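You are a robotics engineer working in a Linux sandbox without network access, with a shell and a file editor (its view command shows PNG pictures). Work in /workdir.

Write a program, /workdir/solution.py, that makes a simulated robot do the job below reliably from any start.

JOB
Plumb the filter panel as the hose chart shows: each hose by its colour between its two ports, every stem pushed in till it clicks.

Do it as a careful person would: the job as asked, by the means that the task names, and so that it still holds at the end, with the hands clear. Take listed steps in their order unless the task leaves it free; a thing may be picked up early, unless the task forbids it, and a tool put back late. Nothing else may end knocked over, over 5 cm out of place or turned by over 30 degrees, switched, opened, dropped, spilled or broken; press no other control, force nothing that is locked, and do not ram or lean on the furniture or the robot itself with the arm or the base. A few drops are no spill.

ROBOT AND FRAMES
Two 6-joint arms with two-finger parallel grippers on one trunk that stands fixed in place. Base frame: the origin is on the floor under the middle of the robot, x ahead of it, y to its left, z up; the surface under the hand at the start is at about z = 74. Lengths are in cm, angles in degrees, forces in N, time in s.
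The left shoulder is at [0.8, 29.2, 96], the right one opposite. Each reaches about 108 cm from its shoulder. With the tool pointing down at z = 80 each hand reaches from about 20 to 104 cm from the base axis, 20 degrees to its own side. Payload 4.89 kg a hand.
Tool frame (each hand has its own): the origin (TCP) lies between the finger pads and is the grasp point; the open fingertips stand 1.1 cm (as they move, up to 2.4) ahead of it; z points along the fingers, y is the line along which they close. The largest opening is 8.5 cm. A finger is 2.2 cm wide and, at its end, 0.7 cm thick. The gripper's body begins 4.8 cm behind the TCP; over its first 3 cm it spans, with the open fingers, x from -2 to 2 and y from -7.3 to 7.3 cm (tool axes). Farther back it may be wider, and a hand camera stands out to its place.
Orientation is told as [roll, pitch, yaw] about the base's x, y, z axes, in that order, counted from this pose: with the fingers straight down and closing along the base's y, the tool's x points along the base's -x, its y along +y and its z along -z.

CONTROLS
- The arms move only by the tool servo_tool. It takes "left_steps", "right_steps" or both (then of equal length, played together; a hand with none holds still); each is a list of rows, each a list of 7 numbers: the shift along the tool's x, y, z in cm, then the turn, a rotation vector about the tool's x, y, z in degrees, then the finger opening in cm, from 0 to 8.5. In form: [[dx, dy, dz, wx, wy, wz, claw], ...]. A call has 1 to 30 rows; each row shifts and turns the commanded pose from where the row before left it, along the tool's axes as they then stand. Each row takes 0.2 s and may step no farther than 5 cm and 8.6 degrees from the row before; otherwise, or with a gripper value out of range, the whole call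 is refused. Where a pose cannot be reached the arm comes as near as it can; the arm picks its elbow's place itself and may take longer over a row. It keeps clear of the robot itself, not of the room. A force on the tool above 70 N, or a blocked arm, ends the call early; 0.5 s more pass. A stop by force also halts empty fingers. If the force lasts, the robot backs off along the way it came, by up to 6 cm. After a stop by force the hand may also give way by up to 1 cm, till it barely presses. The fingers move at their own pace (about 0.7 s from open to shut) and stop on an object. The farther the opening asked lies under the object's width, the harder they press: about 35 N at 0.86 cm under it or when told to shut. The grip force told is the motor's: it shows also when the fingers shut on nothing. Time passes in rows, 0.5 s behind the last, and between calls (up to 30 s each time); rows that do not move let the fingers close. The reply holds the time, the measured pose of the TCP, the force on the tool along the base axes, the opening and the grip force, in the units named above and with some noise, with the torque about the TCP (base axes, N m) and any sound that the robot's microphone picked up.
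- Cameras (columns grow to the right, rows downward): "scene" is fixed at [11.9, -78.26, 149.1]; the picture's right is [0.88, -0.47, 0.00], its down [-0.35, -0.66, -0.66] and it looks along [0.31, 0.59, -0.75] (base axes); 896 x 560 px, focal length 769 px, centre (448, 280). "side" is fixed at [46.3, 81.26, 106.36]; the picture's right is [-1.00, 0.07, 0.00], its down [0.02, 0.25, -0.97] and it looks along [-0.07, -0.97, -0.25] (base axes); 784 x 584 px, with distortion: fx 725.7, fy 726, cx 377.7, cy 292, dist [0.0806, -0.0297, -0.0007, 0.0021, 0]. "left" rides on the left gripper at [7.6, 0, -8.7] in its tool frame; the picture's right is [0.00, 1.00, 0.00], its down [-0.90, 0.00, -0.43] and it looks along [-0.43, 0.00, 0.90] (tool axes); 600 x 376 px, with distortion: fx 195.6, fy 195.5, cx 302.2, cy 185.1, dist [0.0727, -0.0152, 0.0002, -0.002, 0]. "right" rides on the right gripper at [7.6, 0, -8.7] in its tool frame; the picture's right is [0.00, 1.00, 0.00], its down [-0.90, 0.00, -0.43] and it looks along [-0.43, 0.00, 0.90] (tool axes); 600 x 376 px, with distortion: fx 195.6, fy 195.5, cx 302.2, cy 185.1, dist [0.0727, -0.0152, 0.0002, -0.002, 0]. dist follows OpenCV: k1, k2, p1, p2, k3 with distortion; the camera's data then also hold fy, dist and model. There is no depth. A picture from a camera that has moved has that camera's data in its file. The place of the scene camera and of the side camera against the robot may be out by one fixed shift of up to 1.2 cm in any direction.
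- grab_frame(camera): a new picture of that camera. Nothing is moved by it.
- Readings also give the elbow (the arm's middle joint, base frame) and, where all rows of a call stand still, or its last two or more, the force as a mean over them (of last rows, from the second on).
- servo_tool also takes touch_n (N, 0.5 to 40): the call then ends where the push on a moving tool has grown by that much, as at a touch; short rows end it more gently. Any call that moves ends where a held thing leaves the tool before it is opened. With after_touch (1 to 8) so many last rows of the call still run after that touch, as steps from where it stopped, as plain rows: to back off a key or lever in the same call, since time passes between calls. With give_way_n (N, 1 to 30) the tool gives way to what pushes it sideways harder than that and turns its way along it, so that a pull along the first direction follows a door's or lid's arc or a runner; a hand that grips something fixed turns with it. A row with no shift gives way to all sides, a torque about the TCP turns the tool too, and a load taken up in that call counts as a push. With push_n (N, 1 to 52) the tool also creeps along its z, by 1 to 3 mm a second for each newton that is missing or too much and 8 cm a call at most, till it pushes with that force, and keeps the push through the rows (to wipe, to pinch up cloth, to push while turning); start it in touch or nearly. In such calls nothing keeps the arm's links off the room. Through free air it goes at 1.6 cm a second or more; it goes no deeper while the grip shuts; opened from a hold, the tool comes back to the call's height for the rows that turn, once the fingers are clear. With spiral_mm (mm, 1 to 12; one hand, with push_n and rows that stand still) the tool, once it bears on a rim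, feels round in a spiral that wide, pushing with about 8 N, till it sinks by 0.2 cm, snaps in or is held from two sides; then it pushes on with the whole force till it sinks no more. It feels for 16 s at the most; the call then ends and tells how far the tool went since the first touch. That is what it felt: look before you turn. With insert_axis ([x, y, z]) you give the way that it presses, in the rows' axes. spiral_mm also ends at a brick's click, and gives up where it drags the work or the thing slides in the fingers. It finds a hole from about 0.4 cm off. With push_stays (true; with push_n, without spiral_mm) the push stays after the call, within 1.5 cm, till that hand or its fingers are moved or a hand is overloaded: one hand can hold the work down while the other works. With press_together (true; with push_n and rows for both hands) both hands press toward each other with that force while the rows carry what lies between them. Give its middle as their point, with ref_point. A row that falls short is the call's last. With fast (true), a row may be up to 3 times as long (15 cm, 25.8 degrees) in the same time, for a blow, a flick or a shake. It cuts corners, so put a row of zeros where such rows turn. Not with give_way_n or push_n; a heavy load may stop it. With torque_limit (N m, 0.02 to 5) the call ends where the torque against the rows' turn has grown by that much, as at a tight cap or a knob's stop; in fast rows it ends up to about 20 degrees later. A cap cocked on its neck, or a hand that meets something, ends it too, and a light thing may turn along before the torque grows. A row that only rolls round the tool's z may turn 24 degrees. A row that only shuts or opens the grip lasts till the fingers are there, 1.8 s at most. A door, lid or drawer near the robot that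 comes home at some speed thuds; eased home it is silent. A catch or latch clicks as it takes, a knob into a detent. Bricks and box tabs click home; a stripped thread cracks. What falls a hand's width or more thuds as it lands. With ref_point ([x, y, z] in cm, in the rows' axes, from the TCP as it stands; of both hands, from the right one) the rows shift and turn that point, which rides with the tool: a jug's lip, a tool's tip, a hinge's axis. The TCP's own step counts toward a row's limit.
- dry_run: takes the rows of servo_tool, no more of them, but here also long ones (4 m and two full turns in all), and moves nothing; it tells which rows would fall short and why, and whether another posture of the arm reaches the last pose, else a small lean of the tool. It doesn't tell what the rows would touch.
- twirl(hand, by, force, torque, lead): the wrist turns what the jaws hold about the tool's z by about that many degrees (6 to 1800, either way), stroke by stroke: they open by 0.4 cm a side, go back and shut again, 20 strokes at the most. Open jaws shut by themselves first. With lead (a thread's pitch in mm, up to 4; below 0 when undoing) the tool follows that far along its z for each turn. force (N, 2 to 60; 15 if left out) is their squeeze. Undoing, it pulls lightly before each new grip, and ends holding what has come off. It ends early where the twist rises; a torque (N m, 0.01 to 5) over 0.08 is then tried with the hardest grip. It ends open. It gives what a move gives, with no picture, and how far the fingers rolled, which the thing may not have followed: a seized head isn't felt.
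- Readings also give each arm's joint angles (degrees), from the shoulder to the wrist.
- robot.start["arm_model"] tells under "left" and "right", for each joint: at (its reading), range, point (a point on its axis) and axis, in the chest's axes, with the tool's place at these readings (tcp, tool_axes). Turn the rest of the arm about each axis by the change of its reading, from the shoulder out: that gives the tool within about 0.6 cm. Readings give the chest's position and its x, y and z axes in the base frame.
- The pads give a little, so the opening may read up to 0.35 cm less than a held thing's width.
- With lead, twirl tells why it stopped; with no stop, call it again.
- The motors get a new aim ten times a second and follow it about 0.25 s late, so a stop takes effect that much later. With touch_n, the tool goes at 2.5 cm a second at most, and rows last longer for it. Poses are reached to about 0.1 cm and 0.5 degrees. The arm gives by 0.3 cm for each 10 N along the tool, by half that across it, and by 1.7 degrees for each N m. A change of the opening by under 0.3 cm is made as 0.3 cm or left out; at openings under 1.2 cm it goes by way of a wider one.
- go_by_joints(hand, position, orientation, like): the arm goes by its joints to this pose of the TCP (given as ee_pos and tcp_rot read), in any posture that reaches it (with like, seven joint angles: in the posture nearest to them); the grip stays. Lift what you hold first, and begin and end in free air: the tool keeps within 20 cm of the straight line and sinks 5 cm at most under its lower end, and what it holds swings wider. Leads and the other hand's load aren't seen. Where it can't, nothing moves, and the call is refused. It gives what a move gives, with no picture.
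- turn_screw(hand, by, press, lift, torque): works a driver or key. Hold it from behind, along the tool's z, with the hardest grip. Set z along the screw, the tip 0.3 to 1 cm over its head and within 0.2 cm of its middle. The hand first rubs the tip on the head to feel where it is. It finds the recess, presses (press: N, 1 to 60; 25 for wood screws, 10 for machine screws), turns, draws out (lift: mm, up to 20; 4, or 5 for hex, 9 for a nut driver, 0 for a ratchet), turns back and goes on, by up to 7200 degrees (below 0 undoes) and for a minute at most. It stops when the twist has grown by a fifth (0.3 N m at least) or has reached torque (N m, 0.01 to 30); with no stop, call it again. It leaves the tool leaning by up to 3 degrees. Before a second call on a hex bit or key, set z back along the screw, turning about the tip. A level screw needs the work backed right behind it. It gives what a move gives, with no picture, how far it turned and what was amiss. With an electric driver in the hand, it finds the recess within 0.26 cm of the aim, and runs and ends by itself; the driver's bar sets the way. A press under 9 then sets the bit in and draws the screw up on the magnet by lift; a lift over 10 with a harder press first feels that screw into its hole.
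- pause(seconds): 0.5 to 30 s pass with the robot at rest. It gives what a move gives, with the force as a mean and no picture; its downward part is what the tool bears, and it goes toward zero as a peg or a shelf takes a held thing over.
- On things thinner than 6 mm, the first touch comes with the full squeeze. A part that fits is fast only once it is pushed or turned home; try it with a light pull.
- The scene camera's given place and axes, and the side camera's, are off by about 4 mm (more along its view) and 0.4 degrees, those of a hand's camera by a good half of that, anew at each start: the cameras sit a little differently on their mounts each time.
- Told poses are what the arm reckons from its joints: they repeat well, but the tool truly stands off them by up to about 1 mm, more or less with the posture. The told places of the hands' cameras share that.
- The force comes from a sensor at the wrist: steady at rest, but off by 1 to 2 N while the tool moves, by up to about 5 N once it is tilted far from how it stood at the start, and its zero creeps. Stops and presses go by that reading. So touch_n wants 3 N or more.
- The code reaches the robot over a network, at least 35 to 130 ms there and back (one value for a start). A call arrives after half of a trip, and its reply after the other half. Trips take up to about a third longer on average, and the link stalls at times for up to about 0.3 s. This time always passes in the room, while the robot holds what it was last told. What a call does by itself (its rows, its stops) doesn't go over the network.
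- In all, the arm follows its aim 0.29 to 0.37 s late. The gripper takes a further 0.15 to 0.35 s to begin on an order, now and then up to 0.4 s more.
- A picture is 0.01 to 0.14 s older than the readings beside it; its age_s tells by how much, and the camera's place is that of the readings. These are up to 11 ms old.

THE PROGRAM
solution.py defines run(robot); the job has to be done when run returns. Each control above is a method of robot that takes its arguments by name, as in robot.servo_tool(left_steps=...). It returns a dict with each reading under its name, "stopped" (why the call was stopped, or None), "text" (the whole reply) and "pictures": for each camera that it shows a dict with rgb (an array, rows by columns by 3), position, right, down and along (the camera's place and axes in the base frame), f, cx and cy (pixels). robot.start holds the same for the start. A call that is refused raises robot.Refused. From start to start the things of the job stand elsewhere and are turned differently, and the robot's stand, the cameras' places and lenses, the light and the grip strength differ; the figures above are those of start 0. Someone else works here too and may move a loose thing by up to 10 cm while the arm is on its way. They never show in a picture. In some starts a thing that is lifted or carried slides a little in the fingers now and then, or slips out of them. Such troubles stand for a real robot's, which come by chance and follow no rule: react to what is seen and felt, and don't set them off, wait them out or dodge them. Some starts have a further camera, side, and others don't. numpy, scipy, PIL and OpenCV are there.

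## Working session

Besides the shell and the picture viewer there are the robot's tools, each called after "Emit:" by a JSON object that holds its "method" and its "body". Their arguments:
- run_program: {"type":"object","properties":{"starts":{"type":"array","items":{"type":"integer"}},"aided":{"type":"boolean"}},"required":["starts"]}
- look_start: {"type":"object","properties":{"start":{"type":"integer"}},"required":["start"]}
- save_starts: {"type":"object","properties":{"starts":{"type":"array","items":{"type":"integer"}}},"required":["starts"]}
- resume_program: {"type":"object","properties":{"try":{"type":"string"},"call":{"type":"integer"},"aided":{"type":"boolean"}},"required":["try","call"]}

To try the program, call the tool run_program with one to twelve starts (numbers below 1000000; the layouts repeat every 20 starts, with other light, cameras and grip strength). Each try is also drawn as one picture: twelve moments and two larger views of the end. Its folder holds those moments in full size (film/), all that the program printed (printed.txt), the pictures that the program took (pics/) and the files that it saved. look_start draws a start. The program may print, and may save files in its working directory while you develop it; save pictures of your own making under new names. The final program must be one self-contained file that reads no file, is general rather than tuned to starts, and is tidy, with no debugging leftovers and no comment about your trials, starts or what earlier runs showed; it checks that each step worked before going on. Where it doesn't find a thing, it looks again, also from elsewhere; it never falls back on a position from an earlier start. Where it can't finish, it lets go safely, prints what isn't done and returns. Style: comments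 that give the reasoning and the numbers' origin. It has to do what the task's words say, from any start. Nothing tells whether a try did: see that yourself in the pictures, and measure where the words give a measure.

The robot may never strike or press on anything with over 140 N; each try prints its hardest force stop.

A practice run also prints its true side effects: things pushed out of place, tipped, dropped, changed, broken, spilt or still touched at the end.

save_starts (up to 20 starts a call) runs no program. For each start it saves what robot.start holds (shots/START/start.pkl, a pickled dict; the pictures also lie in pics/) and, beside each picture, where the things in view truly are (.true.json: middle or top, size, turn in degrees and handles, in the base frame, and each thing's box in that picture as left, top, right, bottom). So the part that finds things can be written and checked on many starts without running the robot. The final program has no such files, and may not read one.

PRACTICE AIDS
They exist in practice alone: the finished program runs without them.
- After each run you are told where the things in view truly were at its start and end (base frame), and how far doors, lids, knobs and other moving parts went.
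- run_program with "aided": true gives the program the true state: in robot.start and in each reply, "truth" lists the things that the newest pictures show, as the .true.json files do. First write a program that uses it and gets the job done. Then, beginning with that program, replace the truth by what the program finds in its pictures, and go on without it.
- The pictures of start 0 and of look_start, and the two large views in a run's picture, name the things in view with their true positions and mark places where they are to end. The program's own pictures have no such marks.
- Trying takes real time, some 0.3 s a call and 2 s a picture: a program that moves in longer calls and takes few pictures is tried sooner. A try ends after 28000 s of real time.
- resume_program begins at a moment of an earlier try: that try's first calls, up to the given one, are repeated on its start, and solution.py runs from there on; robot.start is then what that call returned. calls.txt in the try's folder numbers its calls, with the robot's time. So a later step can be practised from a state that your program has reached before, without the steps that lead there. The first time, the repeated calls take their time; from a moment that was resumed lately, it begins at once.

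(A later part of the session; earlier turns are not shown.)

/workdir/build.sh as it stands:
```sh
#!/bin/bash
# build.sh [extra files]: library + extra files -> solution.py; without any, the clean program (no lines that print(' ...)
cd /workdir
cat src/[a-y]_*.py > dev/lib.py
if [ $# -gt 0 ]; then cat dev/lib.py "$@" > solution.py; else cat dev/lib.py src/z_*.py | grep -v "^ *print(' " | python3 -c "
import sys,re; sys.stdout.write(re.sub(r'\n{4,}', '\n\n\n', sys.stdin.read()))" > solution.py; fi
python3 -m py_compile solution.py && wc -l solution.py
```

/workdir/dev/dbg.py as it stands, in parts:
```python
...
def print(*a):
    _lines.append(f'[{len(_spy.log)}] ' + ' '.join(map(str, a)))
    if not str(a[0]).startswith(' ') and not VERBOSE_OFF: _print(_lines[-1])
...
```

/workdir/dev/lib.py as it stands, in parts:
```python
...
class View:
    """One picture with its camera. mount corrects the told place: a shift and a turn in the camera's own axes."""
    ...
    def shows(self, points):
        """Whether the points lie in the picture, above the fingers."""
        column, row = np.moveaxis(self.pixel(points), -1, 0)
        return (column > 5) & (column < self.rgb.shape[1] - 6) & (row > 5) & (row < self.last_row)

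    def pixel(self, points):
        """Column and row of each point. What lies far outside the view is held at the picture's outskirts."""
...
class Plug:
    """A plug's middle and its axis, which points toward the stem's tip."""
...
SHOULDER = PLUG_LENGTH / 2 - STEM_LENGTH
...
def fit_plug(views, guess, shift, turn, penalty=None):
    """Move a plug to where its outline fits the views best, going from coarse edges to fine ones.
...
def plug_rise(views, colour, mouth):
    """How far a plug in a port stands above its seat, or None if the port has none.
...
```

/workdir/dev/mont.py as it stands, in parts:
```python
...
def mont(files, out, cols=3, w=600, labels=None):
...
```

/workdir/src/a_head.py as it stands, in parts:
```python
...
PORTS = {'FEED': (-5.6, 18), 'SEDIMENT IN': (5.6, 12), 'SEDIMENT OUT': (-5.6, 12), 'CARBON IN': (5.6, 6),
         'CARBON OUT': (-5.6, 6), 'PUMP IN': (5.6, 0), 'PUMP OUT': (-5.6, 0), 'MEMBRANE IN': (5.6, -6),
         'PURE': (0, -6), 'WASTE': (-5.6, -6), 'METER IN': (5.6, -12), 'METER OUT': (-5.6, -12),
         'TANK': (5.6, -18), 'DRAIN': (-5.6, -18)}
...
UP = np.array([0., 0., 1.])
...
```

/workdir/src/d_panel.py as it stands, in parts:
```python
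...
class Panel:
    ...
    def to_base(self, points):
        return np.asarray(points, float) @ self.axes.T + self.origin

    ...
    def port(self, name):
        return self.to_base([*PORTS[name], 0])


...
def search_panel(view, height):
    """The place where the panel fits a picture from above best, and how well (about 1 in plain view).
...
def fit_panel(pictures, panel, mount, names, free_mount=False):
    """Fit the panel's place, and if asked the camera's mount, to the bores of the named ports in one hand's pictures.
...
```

Emit:
{"method": "run_program", "body": {"starts": [46,48,49,50,51,52,53,54,55,56,57,58]}}

```text
start 46: the program ran to its end; ended at 858 s after 491 calls; force stops 0; side effects: none; picture: runs/049_start46/film.png
truly, at the start (base frame, cm): red hose middle [31.1, 35.1, 74.4]; red hose plug middle [27.1, 26.9, 74.7], turned -7.0 degrees; red hose plug middle [31.0, 25.9, 74.7], turned 162.0 degrees; yellow hose middle [40.4, 35.0, 74.4]; yellow hose plug middle [38.0, 26.2, 74.7], turned 3.0 degrees; yellow hose plug middle [42.0, 26.0, 74.7], turned 172.0 degrees; yellow hose middle [50.2, 33.2, 74.4]; yellow hose plug middle [47.5, 24.5, 74.7], turned 1.0 degrees; yellow hose plug middle [51.4, 24.1, 74.7], turned 169.0 degrees; yellow hose middle [68.2, 29.7, 74.4]; yellow hose plug middle [66.8, 20.7, 74.7], turned 10.0 degrees; yellow hose plug middle [70.8, 20.9, 74.7], turned 178.0 degrees; blue hose middle [37.1, -42.5, 74.4]; blue hose plug middle [31.5, -35.2, 74.7], turned 44.0 degrees; blue hose plug middle [35.1, -33.5, 74.7], turned 178.0 degrees; blue hose middle [44.1, -40.9, 74.4]
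truly, at the end (base frame, cm): red hose middle [39.8, 10.1, 90.3]; red hose plug middle [33.6, 11.5, 81.7], turned -94.0 degrees; red hose plug middle [45.8, 8.0, 81.7], turned -96.0 degrees; yellow hose middle [43.4, -7.0, 89.7]; yellow hose plug middle [49.6, -9.6, 81.7], turned -129.0 degrees; yellow hose plug middle [37.4, -6.1, 81.7], turned 139.0 degrees; yellow hose middle [42.5, -1.6, 90.2]; yellow hose plug middle [36.1, -0.2, 81.7], turned -153.0 degrees; yellow hose plug middle [48.3, -3.7, 81.7], turned -140.0 degrees; yellow hose middle [40.8, 4.8, 89.7]; yellow hose plug middle [47.0, 2.2, 81.7], turned -128.0 degrees; yellow hose plug middle [34.9, 5.6, 81.7], turned 135.0 degrees; blue hose middle [47.4, -12.7, 90.5]; blue hose plug middle [50.8, -15.4, 81.7], turned 127.0 degrees; blue hose plug middle [44.1, -10.8, 81.7], turned 103.0 degrees; blue hose middle [46.2, -19.2, 90.3]

start 48: the program ran to its end; ended at 864 s after 507 calls; force stops 0; side effects: none; picture: runs/049_start48/film.png
truly, at the start (base frame, cm): red hose middle [41.2, 40.9, 74.4]; red hose plug middle [38.7, 32.2, 74.7], turned 3.0 degrees; red hose plug middle [42.7, 31.9, 74.7], turned 172.0 degrees; yellow hose middle [47.6, 41.0, 74.4]; yellow hose plug middle [46.2, 32.0, 74.7], turned 10.0 degrees; yellow hose plug middle [50.2, 32.2, 74.7], turned 178.0 degrees; yellow hose middle [58.2, 41.7, 74.4]; yellow hose plug middle [54.9, 33.2, 74.7], turned -1.0 degrees; yellow hose plug middle [58.4, 32.7, 74.7], turned 56.0 degrees; yellow hose middle [72.3, 44.8, 74.5]; yellow hose plug middle [73.4, 35.6, 74.8], turned -94.0 degrees; yellow hose plug middle [67.9, 36.6, 74.8], turned -97.0 degrees; blue hose middle [43.2, -30.6, 74.4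]; blue hose plug middle [41.4, -21.7, 74.7], turned 18.0 degrees; blue hose plug middle [45.4, -21.7, 74.7], turned 150.0 degrees; blue hose middle [50.4, -34.1, 74.4]
truly, at the end (base frame, cm): red hose middle [53.3, 19.9, 90.3]; red hose plug middle [47.5, 22.3, 81.7], turned -120.0 degrees; red hose plug middle [58.7, 16.5, 81.7], turned -100.0 degrees; yellow hose middle [53.3, 14.3, 89.7]; yellow hose plug middle [58.9, 10.5, 81.7], turned -136.0 degrees; yellow hose plug middle [47.6, 16.3, 81.7], turned 121.0 degrees; yellow hose middle [53.5, 2.4, 89.8]; yellow hose plug middle [59.1, -1.4, 81.7], turned -141.0 degrees; yellow hose plug middle [47.8, 4.3, 81.7], turned 107.0 degrees; yellow hose middle [54.2, 7.8, 89.5]; yellow hose plug middle [47.7, 10.3, 81.7], turned 64.0 degrees; yellow hose plug middle [59.0, 4.5, 81.7], turned 166.0 degrees; blue hose middle [56.7, -3.7, 89.9]; blue hose plug middle [53.5, -1.6, 81.7], turned -58.0 degrees; blue hose plug middle [59.2, -7.4, 81.7], turned 56.0 degrees; blue hose middle [54.1, -9.5, 90.2]

start 49: the program ran to its end; ended at 822 s after 503 calls; force stops 0; side effects: none; picture: runs/049_start49/film.png
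truly, at the start (base frame, cm): red hose middle [42.8, 45.8, 74.4]; red hose plug middle [43.2, 36.7, 74.7], turned 22.0 degrees; red hose plug middle [47.1, 37.8, 74.7], turned -169.0 degrees; yellow hose middle [54.0, 45.8, 74.4]; yellow hose plug middle [52.7, 36.8, 74.7], turned 10.0 degrees; yellow hose plug middle [56.6, 37.0, 74.7], turned 178.0 degrees; yellow hose middle [64.5, 43.5, 74.4]; yellow hose plug middle [62.5, 34.6, 74.7], turned 6.0 degrees; yellow hose plug middle [66.5, 34.6, 74.7], turned 174.0 degrees; yellow hose middle [85.5, 33.0, 74.4]; yellow hose plug middle [81.2, 25.0, 74.7], turned -10.0 degrees; yellow hose plug middle [85.0, 23.8, 74.7], turned 158.0 degrees; blue hose middle [41.8, -30.5, 74.4]; blue hose plug middle [42.6, -21.4, 74.7], turned 1.0 degrees; blue hose plug middle [46.5, -22.6, 74.7], turned 133.0 degrees; blue hose middle [55.8, -30.6, 74.4]
truly, at the end (base frame, cm): red hose middle [66.0, 19.8, 90.3]; red hose plug middle [60.8, 23.3, 81.7], turned -127.0 degrees; red hose plug middle [71.0, 15.9, 81.7], turned -145.0 degrees; yellow hose middle [63.7, 2.7, 89.7]; yellow hose plug middle [68.7, -1.9, 81.7], turned -146.0 degrees; yellow hose plug middle [58.4, 5.5, 81.7], turned 108.0 degrees; yellow hose middle [65.3, 8.2, 89.4]; yellow hose plug middle [69.4, 4.0, 81.7], turned -28.0 degrees; yellow hose plug middle [59.2, 11.4, 81.7], turned -137.0 degrees; yellow hose middle [65.3, 14.5, 89.7]; yellow hose plug middle [70.2, 10.0, 81.7], turned -146.0 degrees; yellow hose plug middle [60.0, 17.3, 81.7], turned 126.0 degrees; blue hose middle [62.2, -9.6, 90.1]; blue hose plug middle [56.8, -6.4, 81.7], turned -86.0 degrees; blue hose plug middle [67.1, -13.8, 81.7], turned -15.0 degrees; blue hose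 middle [66.0, -3.9, 89.8]

start 50: the program ran to its end; ended at 1064 s after 697 calls; force stops 0; side effects: none; picture: runs/049_start50/film.png
truly, at the start (base frame, cm): red hose middle [49.6, 29.4, 74.7]; red hose plug middle [45.7, 21.0, 74.7], turned -39.0 degrees; red hose plug middle [42.0, 24.1, 74.8], turned -64.0 degrees; yellow hose middle [54.9, 26.6, 74.4]; yellow hose plug middle [55.4, 17.7, 74.7], turned -169.0 degrees; yellow hose plug middle [57.3, 18.0, 74.7], turned 8.0 degrees; yellow hose middle [61.3, 27.6, 74.4]; yellow hose plug middle [61.6, 18.4, 74.7], turned 21.0 degrees; yellow hose plug middle [65.3, 19.5, 74.7], turned 18.0 degrees; yellow hose middle [73.9, 27.1, 74.4]; yellow hose plug middle [69.7, 19.0, 74.7], turned -9.0 degrees; yellow hose plug middle [73.6, 18.0, 74.7], turned 160.0 degrees; blue hose middle [49.6, -46.4, 74.4]; blue hose plug middle [47.8, -37.5, 74.7], turned 9.0 degrees; blue hose plug middle [51.8, -37.5, 74.7], turned 168.0 degrees; blue hose middle [56.5, -49.5, 74.5]
truly, at the end (base frame, cm): red hose middle [56.9, 4.7, 90.2]; red hose plug middle [50.9, 6.6, 81.7], turned -18.0 degrees; red hose plug middle [63.0, 3.2, 81.7], turned -72.0 degrees; yellow hose middle [60.6, -11.8, 89.7]; yellow hose plug middle [66.8, -14.4, 81.7], turned -123.0 degrees; yellow hose plug middle [54.7, -11.0, 81.7], turned 130.0 degrees; yellow hose middle [60.1, -6.1, 89.3]; yellow hose plug middle [65.6, -8.6, 81.7], turned -38.0 degrees; yellow hose plug middle [53.4, -5.1, 81.7], turned -118.0 degrees; yellow hose middle [58.1, -0.1, 89.8]; yellow hose plug middle [64.3, -2.7, 81.7], turned -129.0 degrees; yellow hose plug middle [52.2, 0.8, 81.7], turned 130.0 degrees; blue hose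 middle [64.7, -17.8, 90.4]; blue hose plug middle [68.1, -20.3, 81.7], turned 130.0 degrees; blue hose plug middle [61.4, -15.7, 81.7], turned 131.0 degrees; blue hose middle [63.4, -24.0, 90.3]
blue hose PURE - METER IN: the hose is no longer where it was
blue hose PURE - METER IN: the hose is no longer where it was
blue hose PURE - METER IN: the hose is no longer where it was

start 51: the program ran to its end; ended at 872 s after 528 calls; force stops 0; side effects: none; picture: runs/049_start51/film.png
truly, at the start (base frame, cm): red hose middle [44.6, 38.4, 74.4]; red hose plug middle [41.0, 30.1, 74.7], turned -4.0 degrees; red hose plug middle [44.9, 29.3, 74.7], turned 164.0 degrees; yellow hose middle [55.4, 46.5, 74.4]; yellow hose plug middle [54.2, 37.5, 74.7], turned 11.0 degrees; yellow hose plug middle [58.2, 37.8, 74.7], turned 179.0 degrees; yellow hose middle [64.5, 41.3, 74.4]; yellow hose plug middle [62.0, 32.5, 74.7], turned 3.0 degrees; yellow hose plug middle [66.0, 32.3, 74.7], turned 171.0 degrees; yellow hose middle [73.1, 41.0, 74.4]; yellow hose plug middle [70.9, 32.2, 74.7], turned 5.0 degrees; yellow hose plug middle [74.9, 32.1, 74.7], turned 173.0 degrees; blue hose middle [48.5, -34.6, 74.4]; blue hose plug middle [46.8, -25.6, 74.7], turned 17.0 degrees; blue hose plug middle [50.8, -25.7, 74.7], turned 149.0 degrees; blue hose middle [56.7, -32.9, 74.4]
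truly, at the end (base frame, cm): red hose middle [59.0, 19.0, 90.1]; red hose plug middle [64.7, 17.0, 81.7], turned 133.0 degrees; red hose plug middle [53.1, 22.0, 81.7], turned 164.0 degrees; yellow hose middle [60.3, 2.5, 89.7]; yellow hose plug middle [66.2, -1.0, 81.7], turned -133.0 degrees; yellow hose plug middle [54.6, 4.0, 81.7], turned 114.0 degrees; yellow hose middle [60.8, 8.3, 89.4]; yellow hose plug middle [65.7, 5.0, 81.7], turned -7.0 degrees; yellow hose plug middle [54.1, 10.0, 81.7], turned -128.0 degrees; yellow hose middle [59.4, 14.4, 89.7]; yellow hose plug middle [65.2, 11.0, 81.7], turned -135.0 degrees; yellow hose plug middle [53.6, 16.0, 81.7], turned 128.0 degrees; blue hose middle [63.9, -3.4, 89.9]; blue hose plug middle [60.7, -1.5, 81.7], turned -51.0 degrees; blue hose plug middle [66.7, -6.9, 81.7], turned 61.0 degrees; blue hose middle [61.5, -9.9, 90.2]
yellow hose CARBON OUT - PUMP IN: the fingers met something on their way

start 52: the program ran to its end; ended at 829 s after 509 calls; force stops 0; side effects: none; picture: runs/049_start52/film.png
truly, at the start (base frame, cm): red hose middle [32.2, 35.2, 74.4]; red hose plug middle [29.0, 26.6, 74.7], turned -2.0 degrees; red hose plug middle [32.9, 26.1, 74.7], turned 167.0 degrees; yellow hose middle [39.5, 31.9, 74.4]; yellow hose plug middle [37.2, 23.0, 74.7], turned 4.0 degrees; yellow hose plug middle [41.2, 22.9, 74.7], turned 172.0 degrees; yellow hose middle [53.2, 32.7, 74.4]; yellow hose plug middle [46.6, 26.1, 74.7], turned -29.0 degrees; yellow hose plug middle [50.5, 24.0, 74.7], turned -11.0 degrees; yellow hose middle [59.8, 33.9, 74.7]; yellow hose plug middle [53.8, 27.2, 74.7], turned -54.0 degrees; yellow hose plug middle [56.2, 25.6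, 74.7], turned -36.0 degrees; blue hose middle [26.5, -41.5, 74.4]; blue hose plug middle [27.6, -32.4, 74.7], turned 0.0 degrees; blue hose plug middle [31.4, -33.8, 74.7], turned 132.0 degrees; blue hose middle [43.7, -45.1, 74.4]
truly, at the end (base frame, cm): red hose middle [47.6, 10.7, 90.0]; red hose plug middle [52.4, 6.7, 81.7], turned 7.0 degrees; red hose plug middle [42.1, 14.0, 81.7], turned -64.0 degrees; yellow hose middle [46.7, 5.3, 89.7]; yellow hose plug middle [51.6, 0.8, 81.7], turned -146.0 degrees; yellow hose plug middle [41.3, 8.1, 81.7], turned 115.0 degrees; yellow hose middle [46.2, -1.3, 90.2]; yellow hose plug middle [40.6, 2.1, 81.7], turned 161.0 degrees; yellow hose plug middle [50.9, -5.2, 81.7], turned -171.0 degrees; yellow hose middle [45.2, -6.6, 89.7]; yellow hose plug middle [50.1, -11.1, 81.7], turned -144.0 degrees; yellow hose plug middle [39.8, -3.8, 81.7], turned 113.0 degrees; blue hose middle [43.9, -19.0, 90.3]; blue hose plug middle [48.6, -23.1, 81.7], turned 63.0 degrees; blue hose plug middle [38.3, -15.7, 81.7], turned 43.0 degrees; blue hose middle [47.5, -13.0, 89.9]

start 53: the program ran to its end; ended at 816 s after 499 calls; force stops 0; side effects: none; picture: runs/049_start53/film.png
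truly, at the start (base frame, cm): red hose middle [62.4, 38.2, 74.4]; red hose plug middle [59.1, 29.7, 74.7], turned -2.0 degrees; red hose plug middle [63.1, 29.1, 74.7], turned 167.0 degrees; yellow hose middle [73.3, 38.9, 74.4]; yellow hose plug middle [68.9, 30.9, 74.7], turned -10.0 degrees; yellow hose plug middle [72.8, 29.8, 74.7], turned 159.0 degrees; yellow hose middle [79.7, 36.6, 74.4]; yellow hose plug middle [77.8, 27.8, 74.7], turned 177.0 degrees; yellow hose plug middle [81.8, 27.6, 74.7], turned 174.0 degrees; yellow hose middle [86.7, 40.1, 74.4]; yellow hose plug middle [86.6, 30.9, 74.7], turned 17.0 degrees; yellow hose plug middle [90.5, 31.9, 74.7], turned -172.0 degrees; blue hose middle [59.9, -36.9, 74.4]; blue hose plug middle [57.0, -28.3, 74.7], turned 26.0 degrees; blue hose plug middle [60.9, -27.9, 74.7], turned 157.0 degrees; blue hose middle [75.6, -37.6, 74.4]
truly, at the end (base frame, cm): red hose middle [82.1, 14.4, 89.9]; red hose plug middle [76.6, 18.5, 81.7], turned 97.0 degrees; red hose plug middle [86.1, 10.2, 81.7], turned 158.0 degrees; yellow hose middle [79.5, 3.1, 89.2]; yellow hose plug middle [83.5, -1.5, 81.7], turned -76.0 degrees; yellow hose plug middle [74.0, 6.8, 81.7], turned -146.0 degrees; yellow hose middle [77.7, -2.3, 89.7]; yellow hose plug middle [82.2, -7.3, 81.7], turned -149.0 degrees; yellow hose plug middle [72.6, 0.9, 81.7], turned 99.0 degrees; yellow hose middle [81.0, 8.9, 89.3]; yellow hose plug middle [84.8, 4.4, 81.7], turned -50.0 degrees; yellow hose plug middle [75.3, 12.6, 81.7], turned -143.0 degrees; blue hose middle [78.9, -9.3, 90.4]; blue hose plug middle [80.9, -13.2, 81.7], turned 106.0 degrees; blue hose plug middle [76.8, -6.2, 81.7], turned 89.0 degrees; blue hose middle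 [75.0, -14.6, 90.3]

start 54: the program ran to its end; ended at 954 s after 572 calls; force stops 0; side effects: none; picture: runs/049_start54/film.png
truly, at the start (base frame, cm): red hose middle [31.3, 29.5, 74.4]; red hose plug middle [31.6, 20.4, 74.7], turned 21.0 degrees; red hose plug middle [35.5, 21.3, 74.7], turned -170.0 degrees; yellow hose middle [48.2, 28.7, 74.4]; yellow hose plug middle [43.9, 20.7, 74.7], turned -9.0 degrees; yellow hose plug middle [47.8, 19.6, 74.7], turned 161.0 degrees; yellow hose middle [54.3, 25.2, 74.4]; yellow hose plug middle [52.3, 16.3, 74.7], turned 6.0 degrees; yellow hose plug middle [56.3, 16.3, 74.7], turned 176.0 degrees; yellow hose middle [70.3, 28.7, 74.4]; yellow hose plug middle [65.0, 21.3, 74.7], turned -17.0 degrees; yellow hose plug middle [68.7, 19.7, 74.7], turned 152.0 degrees; blue hose middle [37.2, -44.8, 74.4]; blue hose plug middle [37.6, -35.7, 74.7], turned 4.0 degrees; blue hose plug middle [41.5, -36.7, 74.7], turned 136.0 degrees; blue hose middle [48.2, -46.5, 74.4]
truly, at the end (base frame, cm): red hose middle [57.8, 5.2, 90.0]; red hose plug middle [62.4, 1.2, 81.7], turned 11.0 degrees; red hose plug middle [52.1, 8.5, 81.7], turned -75.0 degrees; yellow hose middle [55.3, -12.1, 89.7]; yellow hose plug middle [60.3, -16.6, 81.7], turned -144.0 degrees; yellow hose plug middle [49.9, -9.4, 81.7], turned 120.0 degrees; yellow hose middle [56.7, -0.2, 89.8]; yellow hose plug middle [61.7, -4.7, 81.7], turned -146.0 degrees; yellow hose plug middle [51.4, 2.5, 81.7], turned 113.0 degrees; yellow hose middle [56.7, -6.5, 89.3]; yellow hose plug middle [61.0, -10.7, 81.7], turned -45.0 degrees; yellow hose plug middle [50.7, -3.4, 81.7], turned -138.0 degrees; blue hose middle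 [57.6, -18.5, 89.9]; blue hose plug middle [54.8, -16.0, 81.7], turned -67.0 degrees; blue hose plug middle [59.6, -22.6, 81.7], turned 50.0 degrees; blue hose middle [53.9, -24.6, 90.3]

start 55: the program ran to its end; ended at 1254 s after 699 calls; force stops 0; side effects: none; picture: runs/049_start55/film.png
truly, at the start (base frame, cm): red hose middle [49.1, 26.9, 74.4]; red hose plug middle [48.7, 17.8, 74.7], turned 16.0 degrees; red hose plug middle [52.6, 18.5, 74.7], turned -175.0 degrees; yellow hose middle [60.1, 37.6, 74.4]; yellow hose plug middle [58.9, 28.5, 74.7], turned 11.0 degrees; yellow hose plug middle [62.9, 28.9, 74.7], turned 179.0 degrees; yellow hose middle [68.5, 37.4, 74.4]; yellow hose plug middle [66.8, 28.5, 74.7], turned 8.0 degrees; yellow hose plug middle [70.8, 28.6, 74.7], turned 176.0 degrees; yellow hose middle [84.4, 38.7, 74.4]; yellow hose plug middle [79.5, 30.9, 74.7], turned -14.0 degrees; yellow hose plug middle [83.3, 29.6, 74.7], turned 155.0 degrees; blue hose middle [50.4, -26.4, 74.4]; blue hose plug middle [51.6, -17.6, 74.7], turned -19.0 degrees; blue hose plug middle [53.6, -18.1, 74.7], turned 167.0 degrees; blue hose middle [55.5, -34.7, 74.4]
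truly, at the end (base frame, cm): red hose middle [68.7, 15.4, 90.2]; red hose plug middle [74.5, 13.4, 81.7], turned 99.0 degrees; red hose plug middle [62.9, 18.5, 81.7], turned 142.0 degrees; yellow hose middle [69.8, 10.6, 89.3]; yellow hose plug middle [74.9, 7.4, 81.7], turned -25.0 degrees; yellow hose plug middle [63.4, 12.5, 81.7], turned -123.0 degrees; yellow hose middle [70.0, -1.0, 89.7]; yellow hose plug middle [75.8, -4.6, 81.7], turned -134.0 degrees; yellow hose plug middle [64.2, 0.6, 81.7], turned 116.0 degrees; yellow hose middle [70.3, 4.7, 89.3]; yellow hose plug middle [75.3, 1.4, 81.7], turned -40.0 degrees; yellow hose plug middle [63.8, 6.5, 81.7], turned -128.0 degrees; blue hose middle [71.0, -13.6, 90.3]; blue hose plug middle [76.7, -16.5, 81.7], turned 76.0 degrees; blue hose plug middle [65.1, -11.4, 81.7], turned 73.0 degrees; blue hose middle [73.5, -7.2, 89.9]
red hose FEED - SEDIMENT IN: the plug does not go into SEDIMENT IN
yellow hose SEDIMENT OUT - CARBON IN: the plug does not go into CARBON IN
yellow hose SEDIMENT OUT - CARBON IN: the plug does not go into CARBON IN

start 56: the program ran to its end; ended at 932 s after 574 calls; force stops 0; side effects: none; picture: runs/049_start56/film.png
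truly, at the start (base frame, cm): red hose middle [42.4, 37.5, 74.4]; red hose plug middle [38.0, 29.5, 74.7], turned -10.0 degrees; red hose plug middle [41.9, 28.3, 74.7], turned 159.0 degrees; yellow hose middle [49.4, 40.6, 74.4]; yellow hose plug middle [46.4, 32.0, 74.7], turned -1.0 degrees; yellow hose plug middle [50.4, 31.5, 74.7], turned 168.0 degrees; yellow hose middle [59.2, 38.8, 74.4]; yellow hose plug middle [56.2, 30.2, 74.7], turned -1.0 degrees; yellow hose plug middle [60.1, 29.7, 74.7], turned 168.0 degrees; yellow hose middle [75.0, 37.5, 74.4]; yellow hose plug middle [69.9, 29.9, 74.7], turned -15.0 degrees; yellow hose plug middle [73.7, 28.5, 74.7], turned 153.0 degrees; blue hose middle [44.9, -41.6, 74.4]; blue hose plug middle [44.6, -32.5, 74.7], turned 8.0 degrees; blue hose plug middle [48.6, -33.3, 74.7], turned 140.0 degrees; blue hose middle [56.5, -39.2, 74.6]
truly, at the end (base frame, cm): red hose middle [56.9, 14.8, 90.3]; red hose plug middle [51.8, 18.3, 81.7], turned -100.0 degrees; red hose plug middle [61.8, 10.6, 81.7], turned -106.0 degrees; yellow hose middle [56.0, 9.5, 89.7]; yellow hose plug middle [60.8, 4.7, 81.7], turned -147.0 degrees; yellow hose plug middle [50.8, 12.4, 81.7], turned 113.0 degrees; yellow hose middle [54.1, -2.3, 89.7]; yellow hose plug middle [58.8, -7.1, 81.7], turned -144.0 degrees; yellow hose plug middle [48.8, 0.6, 81.7], turned 112.0 degrees; yellow hose middle [56.0, 3.1, 89.4]; yellow hose plug middle [59.8, -1.2, 81.7], turned -6.0 degrees; yellow hose plug middle [49.8, 6.5, 81.7], turned -140.0 degrees; blue hose middle [56.1, -8.9, 89.8]; blue hose plug middle [53.3, -6.3, 81.7], turned -52.0 degrees; blue hose plug middle [57.8, -13.0, 81.7], turned 48.0 degrees; blue hose middle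 [52.1, -14.6, 90.3]

start 57: the program ran to its end; ended at 821 s after 504 calls; force stops 0; side effects: none; picture: runs/049_start57/film.png
truly, at the start (base frame, cm): red hose middle [35.3, 20.6, 74.4]; red hose plug middle [38.3, 11.9, 74.7], turned -148.0 degrees; red hose plug middle [41.7, 14.0, 74.7], turned -151.0 degrees; yellow hose middle [45.0, 32.0, 74.4]; yellow hose plug middle [47.7, 23.3, 74.7], turned 36.0 degrees; yellow hose plug middle [51.2, 25.3, 74.7], turned -156.0 degrees; yellow hose middle [60.2, 34.5, 74.4]; yellow hose plug middle [56.6, 26.1, 74.7], turned -5.0 degrees; yellow hose plug middle [60.6, 25.4, 74.7], turned 164.0 degrees; yellow hose middle [71.3, 32.6, 74.4]; yellow hose plug middle [68.2, 24.1, 74.7], turned -1.0 degrees; yellow hose plug middle [72.2, 23.5, 74.7], turned 167.0 degrees; blue hose middle [40.9, -42.5, 74.4]; blue hose plug middle [38.3, -33.7, 74.7], turned 23.0 degrees; blue hose plug middle [42.3, -33.4, 74.7], turned 155.0 degrees; blue hose middle [55.2, -42.9, 74.4]
truly, at the end (base frame, cm): red hose middle [57.2, 8.9, 90.3]; red hose plug middle [63.3, 7.7, 81.7], turned 93.0 degrees; red hose plug middle [51.2, 11.2, 81.7], turned 116.0 degrees; yellow hose middle [60.9, -7.2, 89.7]; yellow hose plug middle [67.1, -9.9, 81.7], turned -127.0 degrees; yellow hose plug middle [55.0, -6.4, 81.7], turned 129.0 degrees; yellow hose middle [60.4, -1.5, 89.2]; yellow hose plug middle [65.8, -4.0, 81.7], turned -37.0 degrees; yellow hose plug middle [53.7, -0.5, 81.7], turned -119.0 degrees; yellow hose middle [58.4, 4.5, 89.7]; yellow hose plug middle [64.6, 1.8, 81.7], turned -127.0 degrees; yellow hose plug middle [52.4, 5.3, 81.7], turned 131.0 degrees; blue hose middle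 [63.7, -19.5, 90.3]; blue hose plug middle [69.7, -21.6, 81.7], turned 84.0 degrees; blue hose plug middle [57.5, -18.1, 81.7], turned 84.0 degrees; blue hose middle [65.0, -13.1, 90.4]

start 58: the program ran to its end; ended at 923 s after 554 calls; force stops 0; side effects: none; picture: runs/049_start58/film.png
truly, at the start (base frame, cm): red hose middle [40.0, 38.7, 74.4]; red hose plug middle [33.2, 32.7, 74.7], turned -16.0 degrees; red hose plug middle [36.6, 30.2, 74.7], turned 143.0 degrees; yellow hose middle [45.3, 37.3, 74.9]; yellow hose plug middle [43.5, 28.5, 74.7], turned -69.0 degrees; yellow hose plug middle [46.0, 28.3, 74.7], turned -80.0 degrees; yellow hose middle [51.3, 36.7, 74.4]; yellow hose plug middle [51.3, 27.6, 74.7], turned 20.0 degrees; yellow hose plug middle [55.2, 28.5, 74.7], turned -173.0 degrees; yellow hose middle [59.7, 39.3, 74.4]; yellow hose plug middle [62.6, 30.7, 74.7], turned 37.0 degrees; yellow hose plug middle [66.0, 32.7, 74.7], turned -155.0 degrees; blue hose middle [37.5, -39.4, 74.5]; blue hose plug middle [39.7, -30.7, 75.2], turned 39.0 degrees; blue hose plug middle [43.0, -32.1, 74.7], turned 154.0 degrees; blue hose middle [37.6, -29.5, 74.4]
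truly, at the end (base frame, cm): red hose middle [57.1, 16.0, 90.3]; red hose plug middle [51.8, 19.3, 81.7], turned -105.0 degrees; red hose plug middle [62.2, 12.2, 81.7], turned -110.0 degrees; yellow hose middle [56.7, 4.3, 89.4]; yellow hose plug middle [60.9, 0.2, 81.7], turned -23.0 degrees; yellow hose plug middle [50.5, 7.4, 81.7], turned -135.0 degrees; yellow hose middle [55.2, -1.1, 89.7]; yellow hose plug middle [60.3, -5.7, 81.7], turned -136.0 degrees; yellow hose plug middle [49.9, 1.4, 81.7], turned 102.0 degrees; yellow hose middle [56.5, 10.6, 89.7]; yellow hose plug middle [61.6, 6.2, 81.7], turned -144.0 degrees; yellow hose plug middle [51.1, 13.3, 81.7], turned 118.0 degrees; blue hose middle [54.0, -13.6, 90.3]; blue hose plug middle [59.0, -17.7, 81.7], turned 97.0 degrees; blue hose plug middle [48.6, -10.6, 81.7], turned 73.0 degrees; blue hose middle [57.6, -7.6, 89.9]
```

```bash
cd /workdir/runs; ls 049_start46 049_start46/film; ls 049_start46/pics | tail -12; tail -3 049_start46/calls.txt; python3 -c "
import cv2; print(cv2.imread('049_start46/film/'+sorted(__import__('os').listdir('049_start46/film'))[-1]).shape)"; cat ../dev/mont.py
```

```text
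049_start46:
calls.txt
film
film.png
pics
printed.txt
solution.py

049_start46/film:
00_0s.png
01_40s.png
02_71s.png
03_109s.png
04_144s.png
05_204s.png
06_264s.png
07_370s.png
08_461s.png
09_642s.png
10_755s.png
11_858s.png
514_left.json
514_left.png
528_left.json
528_left.png
531_left.json
531_left.png
534_left.json
534_left.png
537_left.json
537_left.png
540_left.json
540_left.png
489 851.5 s grab_frame
490 852.6 s dry_run
491 858.1 s servo_tool
(400, 640, 3)
import sys, cv2, numpy as np, os
def mont(files, out, cols=3, w=600, labels=None):
    ims=[]
    for i,f in enumerate(files):
        im=cv2.imread(f) if isinstance(f,str) else f
        im=cv2.resize(im,(w,int(im.shape[0]*w/im.shape[1])),interpolation=cv2.INTER_AREA if im.shape[1]>w else cv2.INTER_CUBIC)
        lab=labels[i] if labels else (os.path.basename(f) if isinstance(f,str) else '')
        cv2.putText(im,lab,(4,14),0,0.5,(0,0,0),3); cv2.putText(im,lab,(4,14),0,0.5,(0,255,0),1)
        ims.append(im)
    rows=[]
    for i in range(0,len(ims),cols):
        r=ims[i:i+cols]; H=max(x.shape[0] for x in r)
        r=[np.pad(x,((0,H-x.shape[0]),(0,0),(0,0))) for x in r]+[np.zeros((H,w,3),np.uint8)]*(cols-len(r))
        rows.append(np.hstack(r))
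    cv2.imwrite(out,np.vstack(rows))
if __name__=='__main__':
    mont(sys.argv[4:],sys.argv[1],int(sys.argv[2]),int(sys.argv[3]))
```

```bash
cd /workdir/dev; cat > ends.py <<'E'
"""ends.py RUN...: the last review's pictures of a clean run: rise of all 14 plugs, and a close view of the blue/black end"""
from logs import *
import sys
COL={'FEED':'red','SEDIMENT IN':'red','PURE':'blue','METER IN':'blue','METER OUT':'blue','TANK':'blue','WASTE':'black','DRAIN':'black'}
def load(f): return dict(json.load(open(f[:-4]+'.json')),rgb=np.ascontiguousarray(cv2.imread(f)[...,::-1]))
ims=[]; names=sys.argv[1:]
for name in names:
    d=f'/workdir/runs/{name}'
    F=sorted(glob.glob(d+'/pics/*.png'),key=lambda f:int(os.path.basename(f).split('_')[0]))[-12:]
    V=[View(load(f),np.zeros(6)) for f in F]
    top=max(i for i,v in enumerate(V) if v.axes[2][2]<-0.8 and v.centre[2]>110)
    P,s=search_panel(V[top],81.2); V=V[top+1:]
    rises=[]
    for k in PORTS:
        m=P.port(k); W=[v for v in V if v.shows(m) and v.shows(m+4*UP)]
        p=fit_plug(W,Plug(COL.get(k,'yellow'),m+(SHOULDER+0.3)*UP,-UP),np.array([0.2,0.2,0.3]),1)
        rises.append(p.middle[2]-SHOULDER-m[2])
    print(name,round(s,2),len(V),np.round(np.array(rises)-np.median(rises[:8]),1))
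    c=P.to_base([0,-12,4]); v=min(V,key=lambda v:np.linalg.norm(v.centre-P.to_base([-12,-30,15])))
    x,y=v.pixel(c).astype(int); x=np.clip(x,110,490); y=np.clip(y,75,300)
    ims.append(cv2.resize(v.rgb[y-75:y+75,x-110:x+110,::-1][::-1,::-1],None,fx=2.2,fy=2.2,interpolation=cv2.INTER_CUBIC))
mont(ims,'../v/a.png',4,484,names)
mont([cv2.imread(sorted(glob.glob(f'/workdir/runs/{n}/film/*'))[-1])[60:330,140:580] for n in names],'../v/b.png',4,440,names)
E
python3 ends.py $(cd ../runs; ls -d 049_*)
```

```text
049_start46 0.72 4 [ 0.2 -0.  -0.   0.  -0.1 -0.   0.   0.   0.2 -0.   0.   0.1 -0.1 -0. ]
049_start48 0.76 7 [ 0.  -0.  -0.1 -0.3 -0.1  0.   0.   0.1  0.2 -0.1  0.   0.1 -0.1 -0.1]
049_start49 0.72 4 [ 0.  -0.1  0.   0.1 -0.1 -0.1 -0.   0.1  0.5 -0.3 -0.1 -0.2 -0.2 -0.3]
049_start50 0.73 4 [-0.1  0.  -0.   0.2 -0.2  0.1  0.  -0.1  0.1 -0.3 -0.1 -0.1 -0.1 -0. ]
049_start51 0.71 4 [ 0.  -0.1 -0.  -0.1 -0.2  0.1  0.1  0.1  0.2 -0.1  0.   0.1  0.1 -0.1]
049_start52 0.74 4 [ 0.1 -0.  -0.2  0.1 -0.1 -0.1  0.1  0.   0.2 -0.1  0.1 -0.   0.1  0.1]
049_start53 0.67 3 [ 0.1  0.1 -0.   0.2 -0.2  0.  -0.  -0.  -0.  -0.3 -0.1 -0.2 -0.2 -0.2]
049_start54 0.77 4 [ 0.   0.3  0.   0.2 -0.  -0.  -0.  -0.1  0.  -0.3 -0.2 -0.1 -0.3 -0.4]
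049_start55 0.61 4 [ 0.1 -0.1  0.  -0.3 -0.  -0.   0.1  0.1  0.1 -0.1  0.1  0.1  0.1  0.1]
049_start56 0.71 4 [-0.  -0.  -0.1  0.1 -0.   0.   0.1  0.   0.1  0.2  0.2  0.4  0.3  0.2]
049_start57 0.7 4 [ 0.1 -0.2  0.  -0.  -0.1 -0.1  0.1  0.1  0.  -0.1  0.1  0.1  0.   0. ]
049_start58 0.65 4 [ 0.1 -0.1  0.   0.1 -0.1 -0.   0.  -0.1  0.2 -0.2  0.1  0.1  0.1 -0.2]
```

View /workdir/v/a.png

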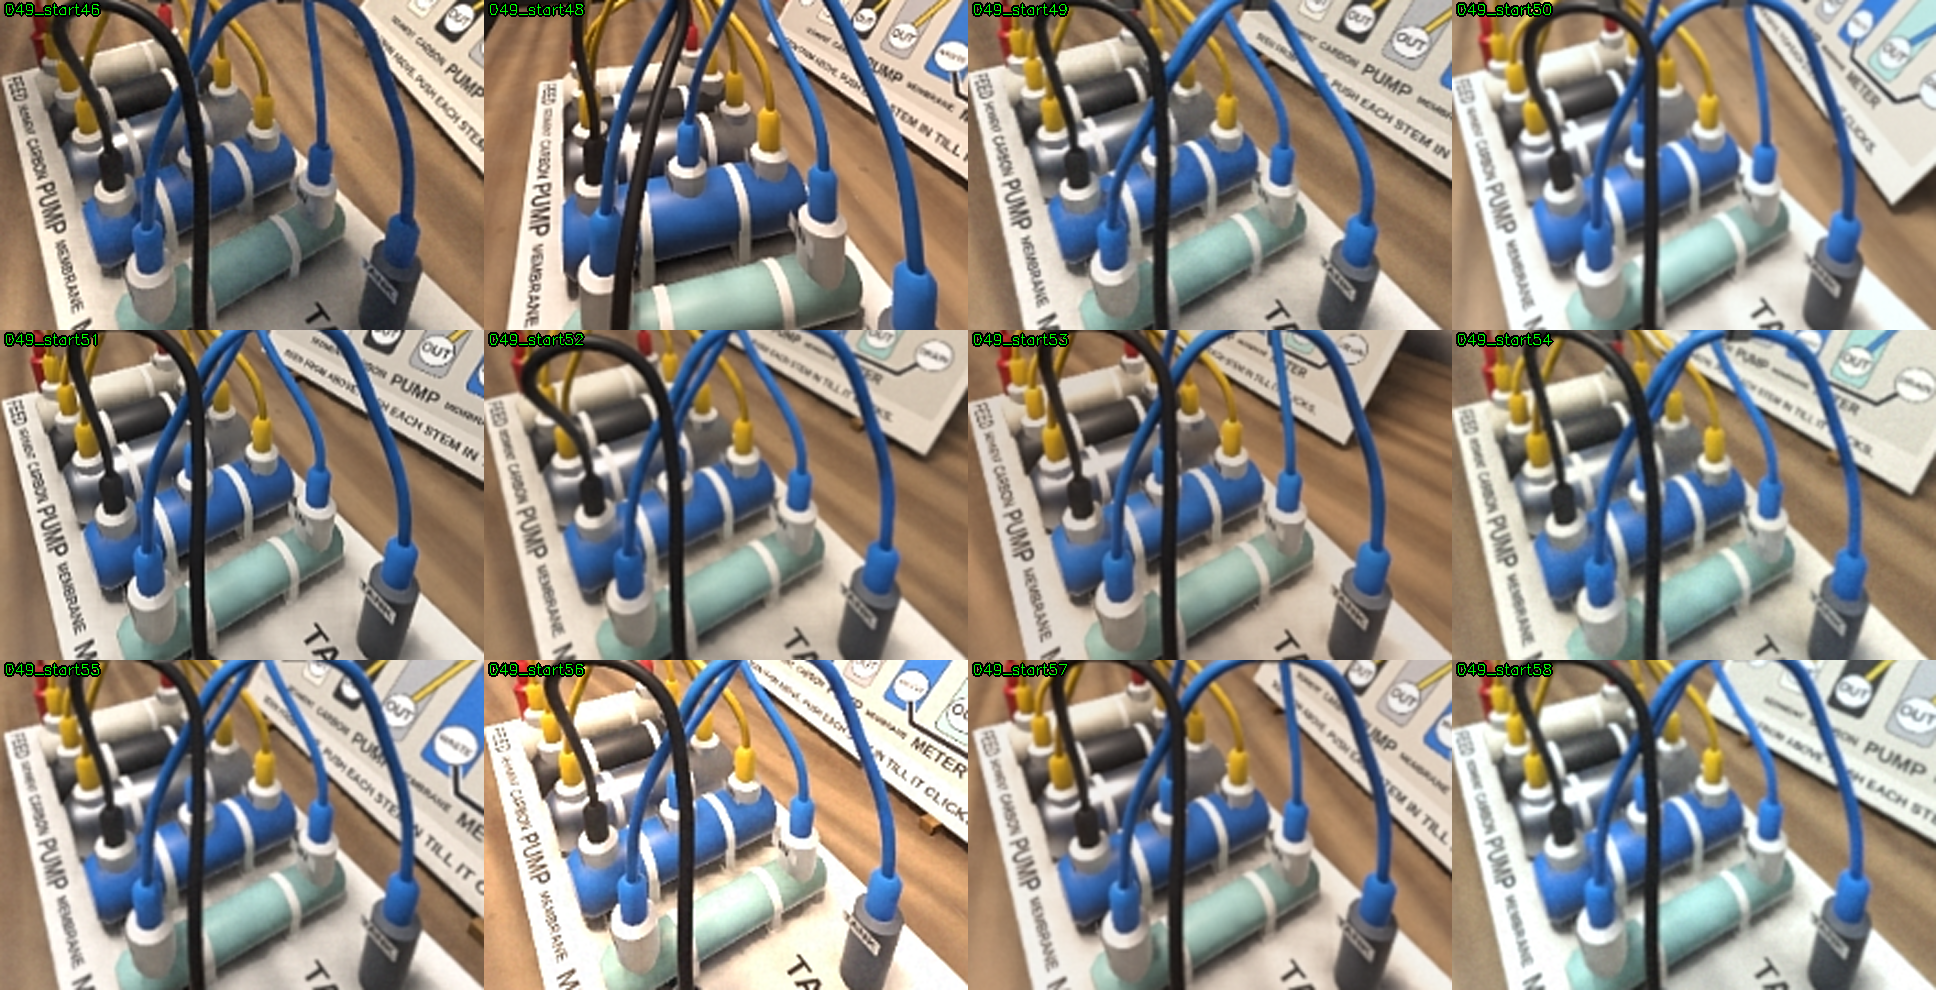

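```bash
cd /workdir/dev; cat > ends.py <<'E'
"""ends.py RUN...: the last review's pictures of a clean run: rise of all 14 plugs, and a close view of the blue/black end"""
from logs import *
import sys
COL={'FEED':'red','SEDIMENT IN':'red','PURE':'blue','METER IN':'blue','METER OUT':'blue','TANK':'blue','WASTE':'black','DRAIN':'black'}
def load(f): return dict(json.load(open(f[:-4]+'.json')),rgb=np.ascontiguousarray(cv2.imread(f)[...,::-1]))
ims=[]; names=sys.argv[1:]
for name in names:
    d=f'/workdir/runs/{name}'
    F=[f for f in sorted(glob.glob(d+'/pics/*.png'),key=lambda f:int(os.path.basename(f).split('_')[0])) if '/000_' not in f]
    h=F[-1].split('_')[-1]; R=[f for f in F if f.endswith('right.png')]
    P,_=search_panel(View(load(R[0]),np.zeros(6)),81.2)
    cal=R[1:4] if h=='right.png' else [f for f in F if f.endswith(h)][:3]
    P,mount,n,err=fit_panel([load(f) for f in cal],P,np.zeros(6),PORTS,True)
    V=[View(load(f),mount) for f in F[-12:] if f.endswith(h)]
    top=max(i for i,v in enumerate(V) if v.axes[2][2]<-0.8 and v.centre[2]>110)
    V=V[top+1:]; rises=[plug_rise(V,COL.get(k,'yellow'),P.port(k)) for k in PORTS]
    print(name,h[0],n,len(V),' '.join('  -- ' if r is None else f'{r:+.2f}' for r in rises))
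    c=P.to_base([0,-13,2]); v=min(V,key=lambda v:np.linalg.norm(v.centre-P.to_base([-12,-30,15])))
    x,y=v.pixel(c).astype(int); x=np.clip(x,110,490); y=np.clip(y,85,290)
    ims.append(cv2.resize(v.rgb[y-85:y+85,x-110:x+110,::-1][::-1,::-1],None,fx=2.,fy=2.,interpolation=cv2.INTER_CUBIC))
mont(ims,'../v/a.png',4,440,names)
E
python3 ends.py $(cd ../runs; ls -d 049_*); cd ..; ./build.sh src/z_main.py dev/dbg.py
```

```text
049_start46 l 29 4 +0.16 -0.21 -0.25 -0.14 -0.29 -0.14 -0.29 -0.05 +0.16 -0.30 -0.07 -0.12 -0.21 -0.15
049_start48 r 28 7 -0.13 -0.24 -0.22 -0.35 -0.22 -0.12 -0.15 -0.06 -0.06 -0.21 -0.14 -0.12 -0.25 -0.24
049_start49 r 27 4 -0.06 -0.20 -0.16 +0.08 -0.11 -0.08 -0.08 +0.09 +0.06 -0.24 -0.08 -0.11 -0.14 -0.20
049_start50 r 28 4 -0.09 -0.06 -0.04 +0.09 -0.25 +0.05 -0.03 -0.12 +0.04 -0.29 -0.02 -0.07 -0.15 -0.10
049_start51 r 29 4 -0.16 -0.11 -0.08 -0.39 -0.22 +0.03 -0.02 +0.05 +0.07 -0.27 -0.09 -0.10 -0.08 -0.16
049_start52 r 29 4 -0.07 +0.05 -0.11 +0.12 -0.19 -0.12 +0.01 -0.00 +0.04 -0.31 -0.09 -0.17 -0.12 -0.13
049_start53 r 27 3 -0.18 +0.01 -0.17 +0.08 -0.27 +0.01 -0.15 -0.08 -0.23 -0.32 -0.18 -0.35 -0.25 -0.26
049_start54 r 27 4 +0.03 +0.17 -0.12 +0.15 -0.25 -0.07 -0.05 -0.09 +0.05 -0.36 -0.10 -0.14 -0.25 -0.24
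049_start55 r 26 4 -0.08 -0.07 -0.15 -0.50 -0.31 -0.10 -0.06 +0.07 -0.11 -0.30 -0.14 -0.00 -0.14 -0.12
049_start56 r 27 4 -0.19 -0.25 -0.20 -0.10 -0.27 -0.16 -0.26 -0.26 -0.10 -0.35 -0.24 -0.08 -0.38 -0.24
049_start57 r 26 4 -0.09 -0.06 -0.08 +0.08 -0.24 -0.05 -0.07 +0.03 -0.07 -0.28 +0.01 -0.05 -0.25 -0.29
049_start58 r 26 4 -0.09 -0.00 -0.01 +0.04 -0.21 -0.13 -0.06 -0.05 +0.05 -0.43 -0.09 -0.22 -0.25 -0.33
1822 solution.py
```

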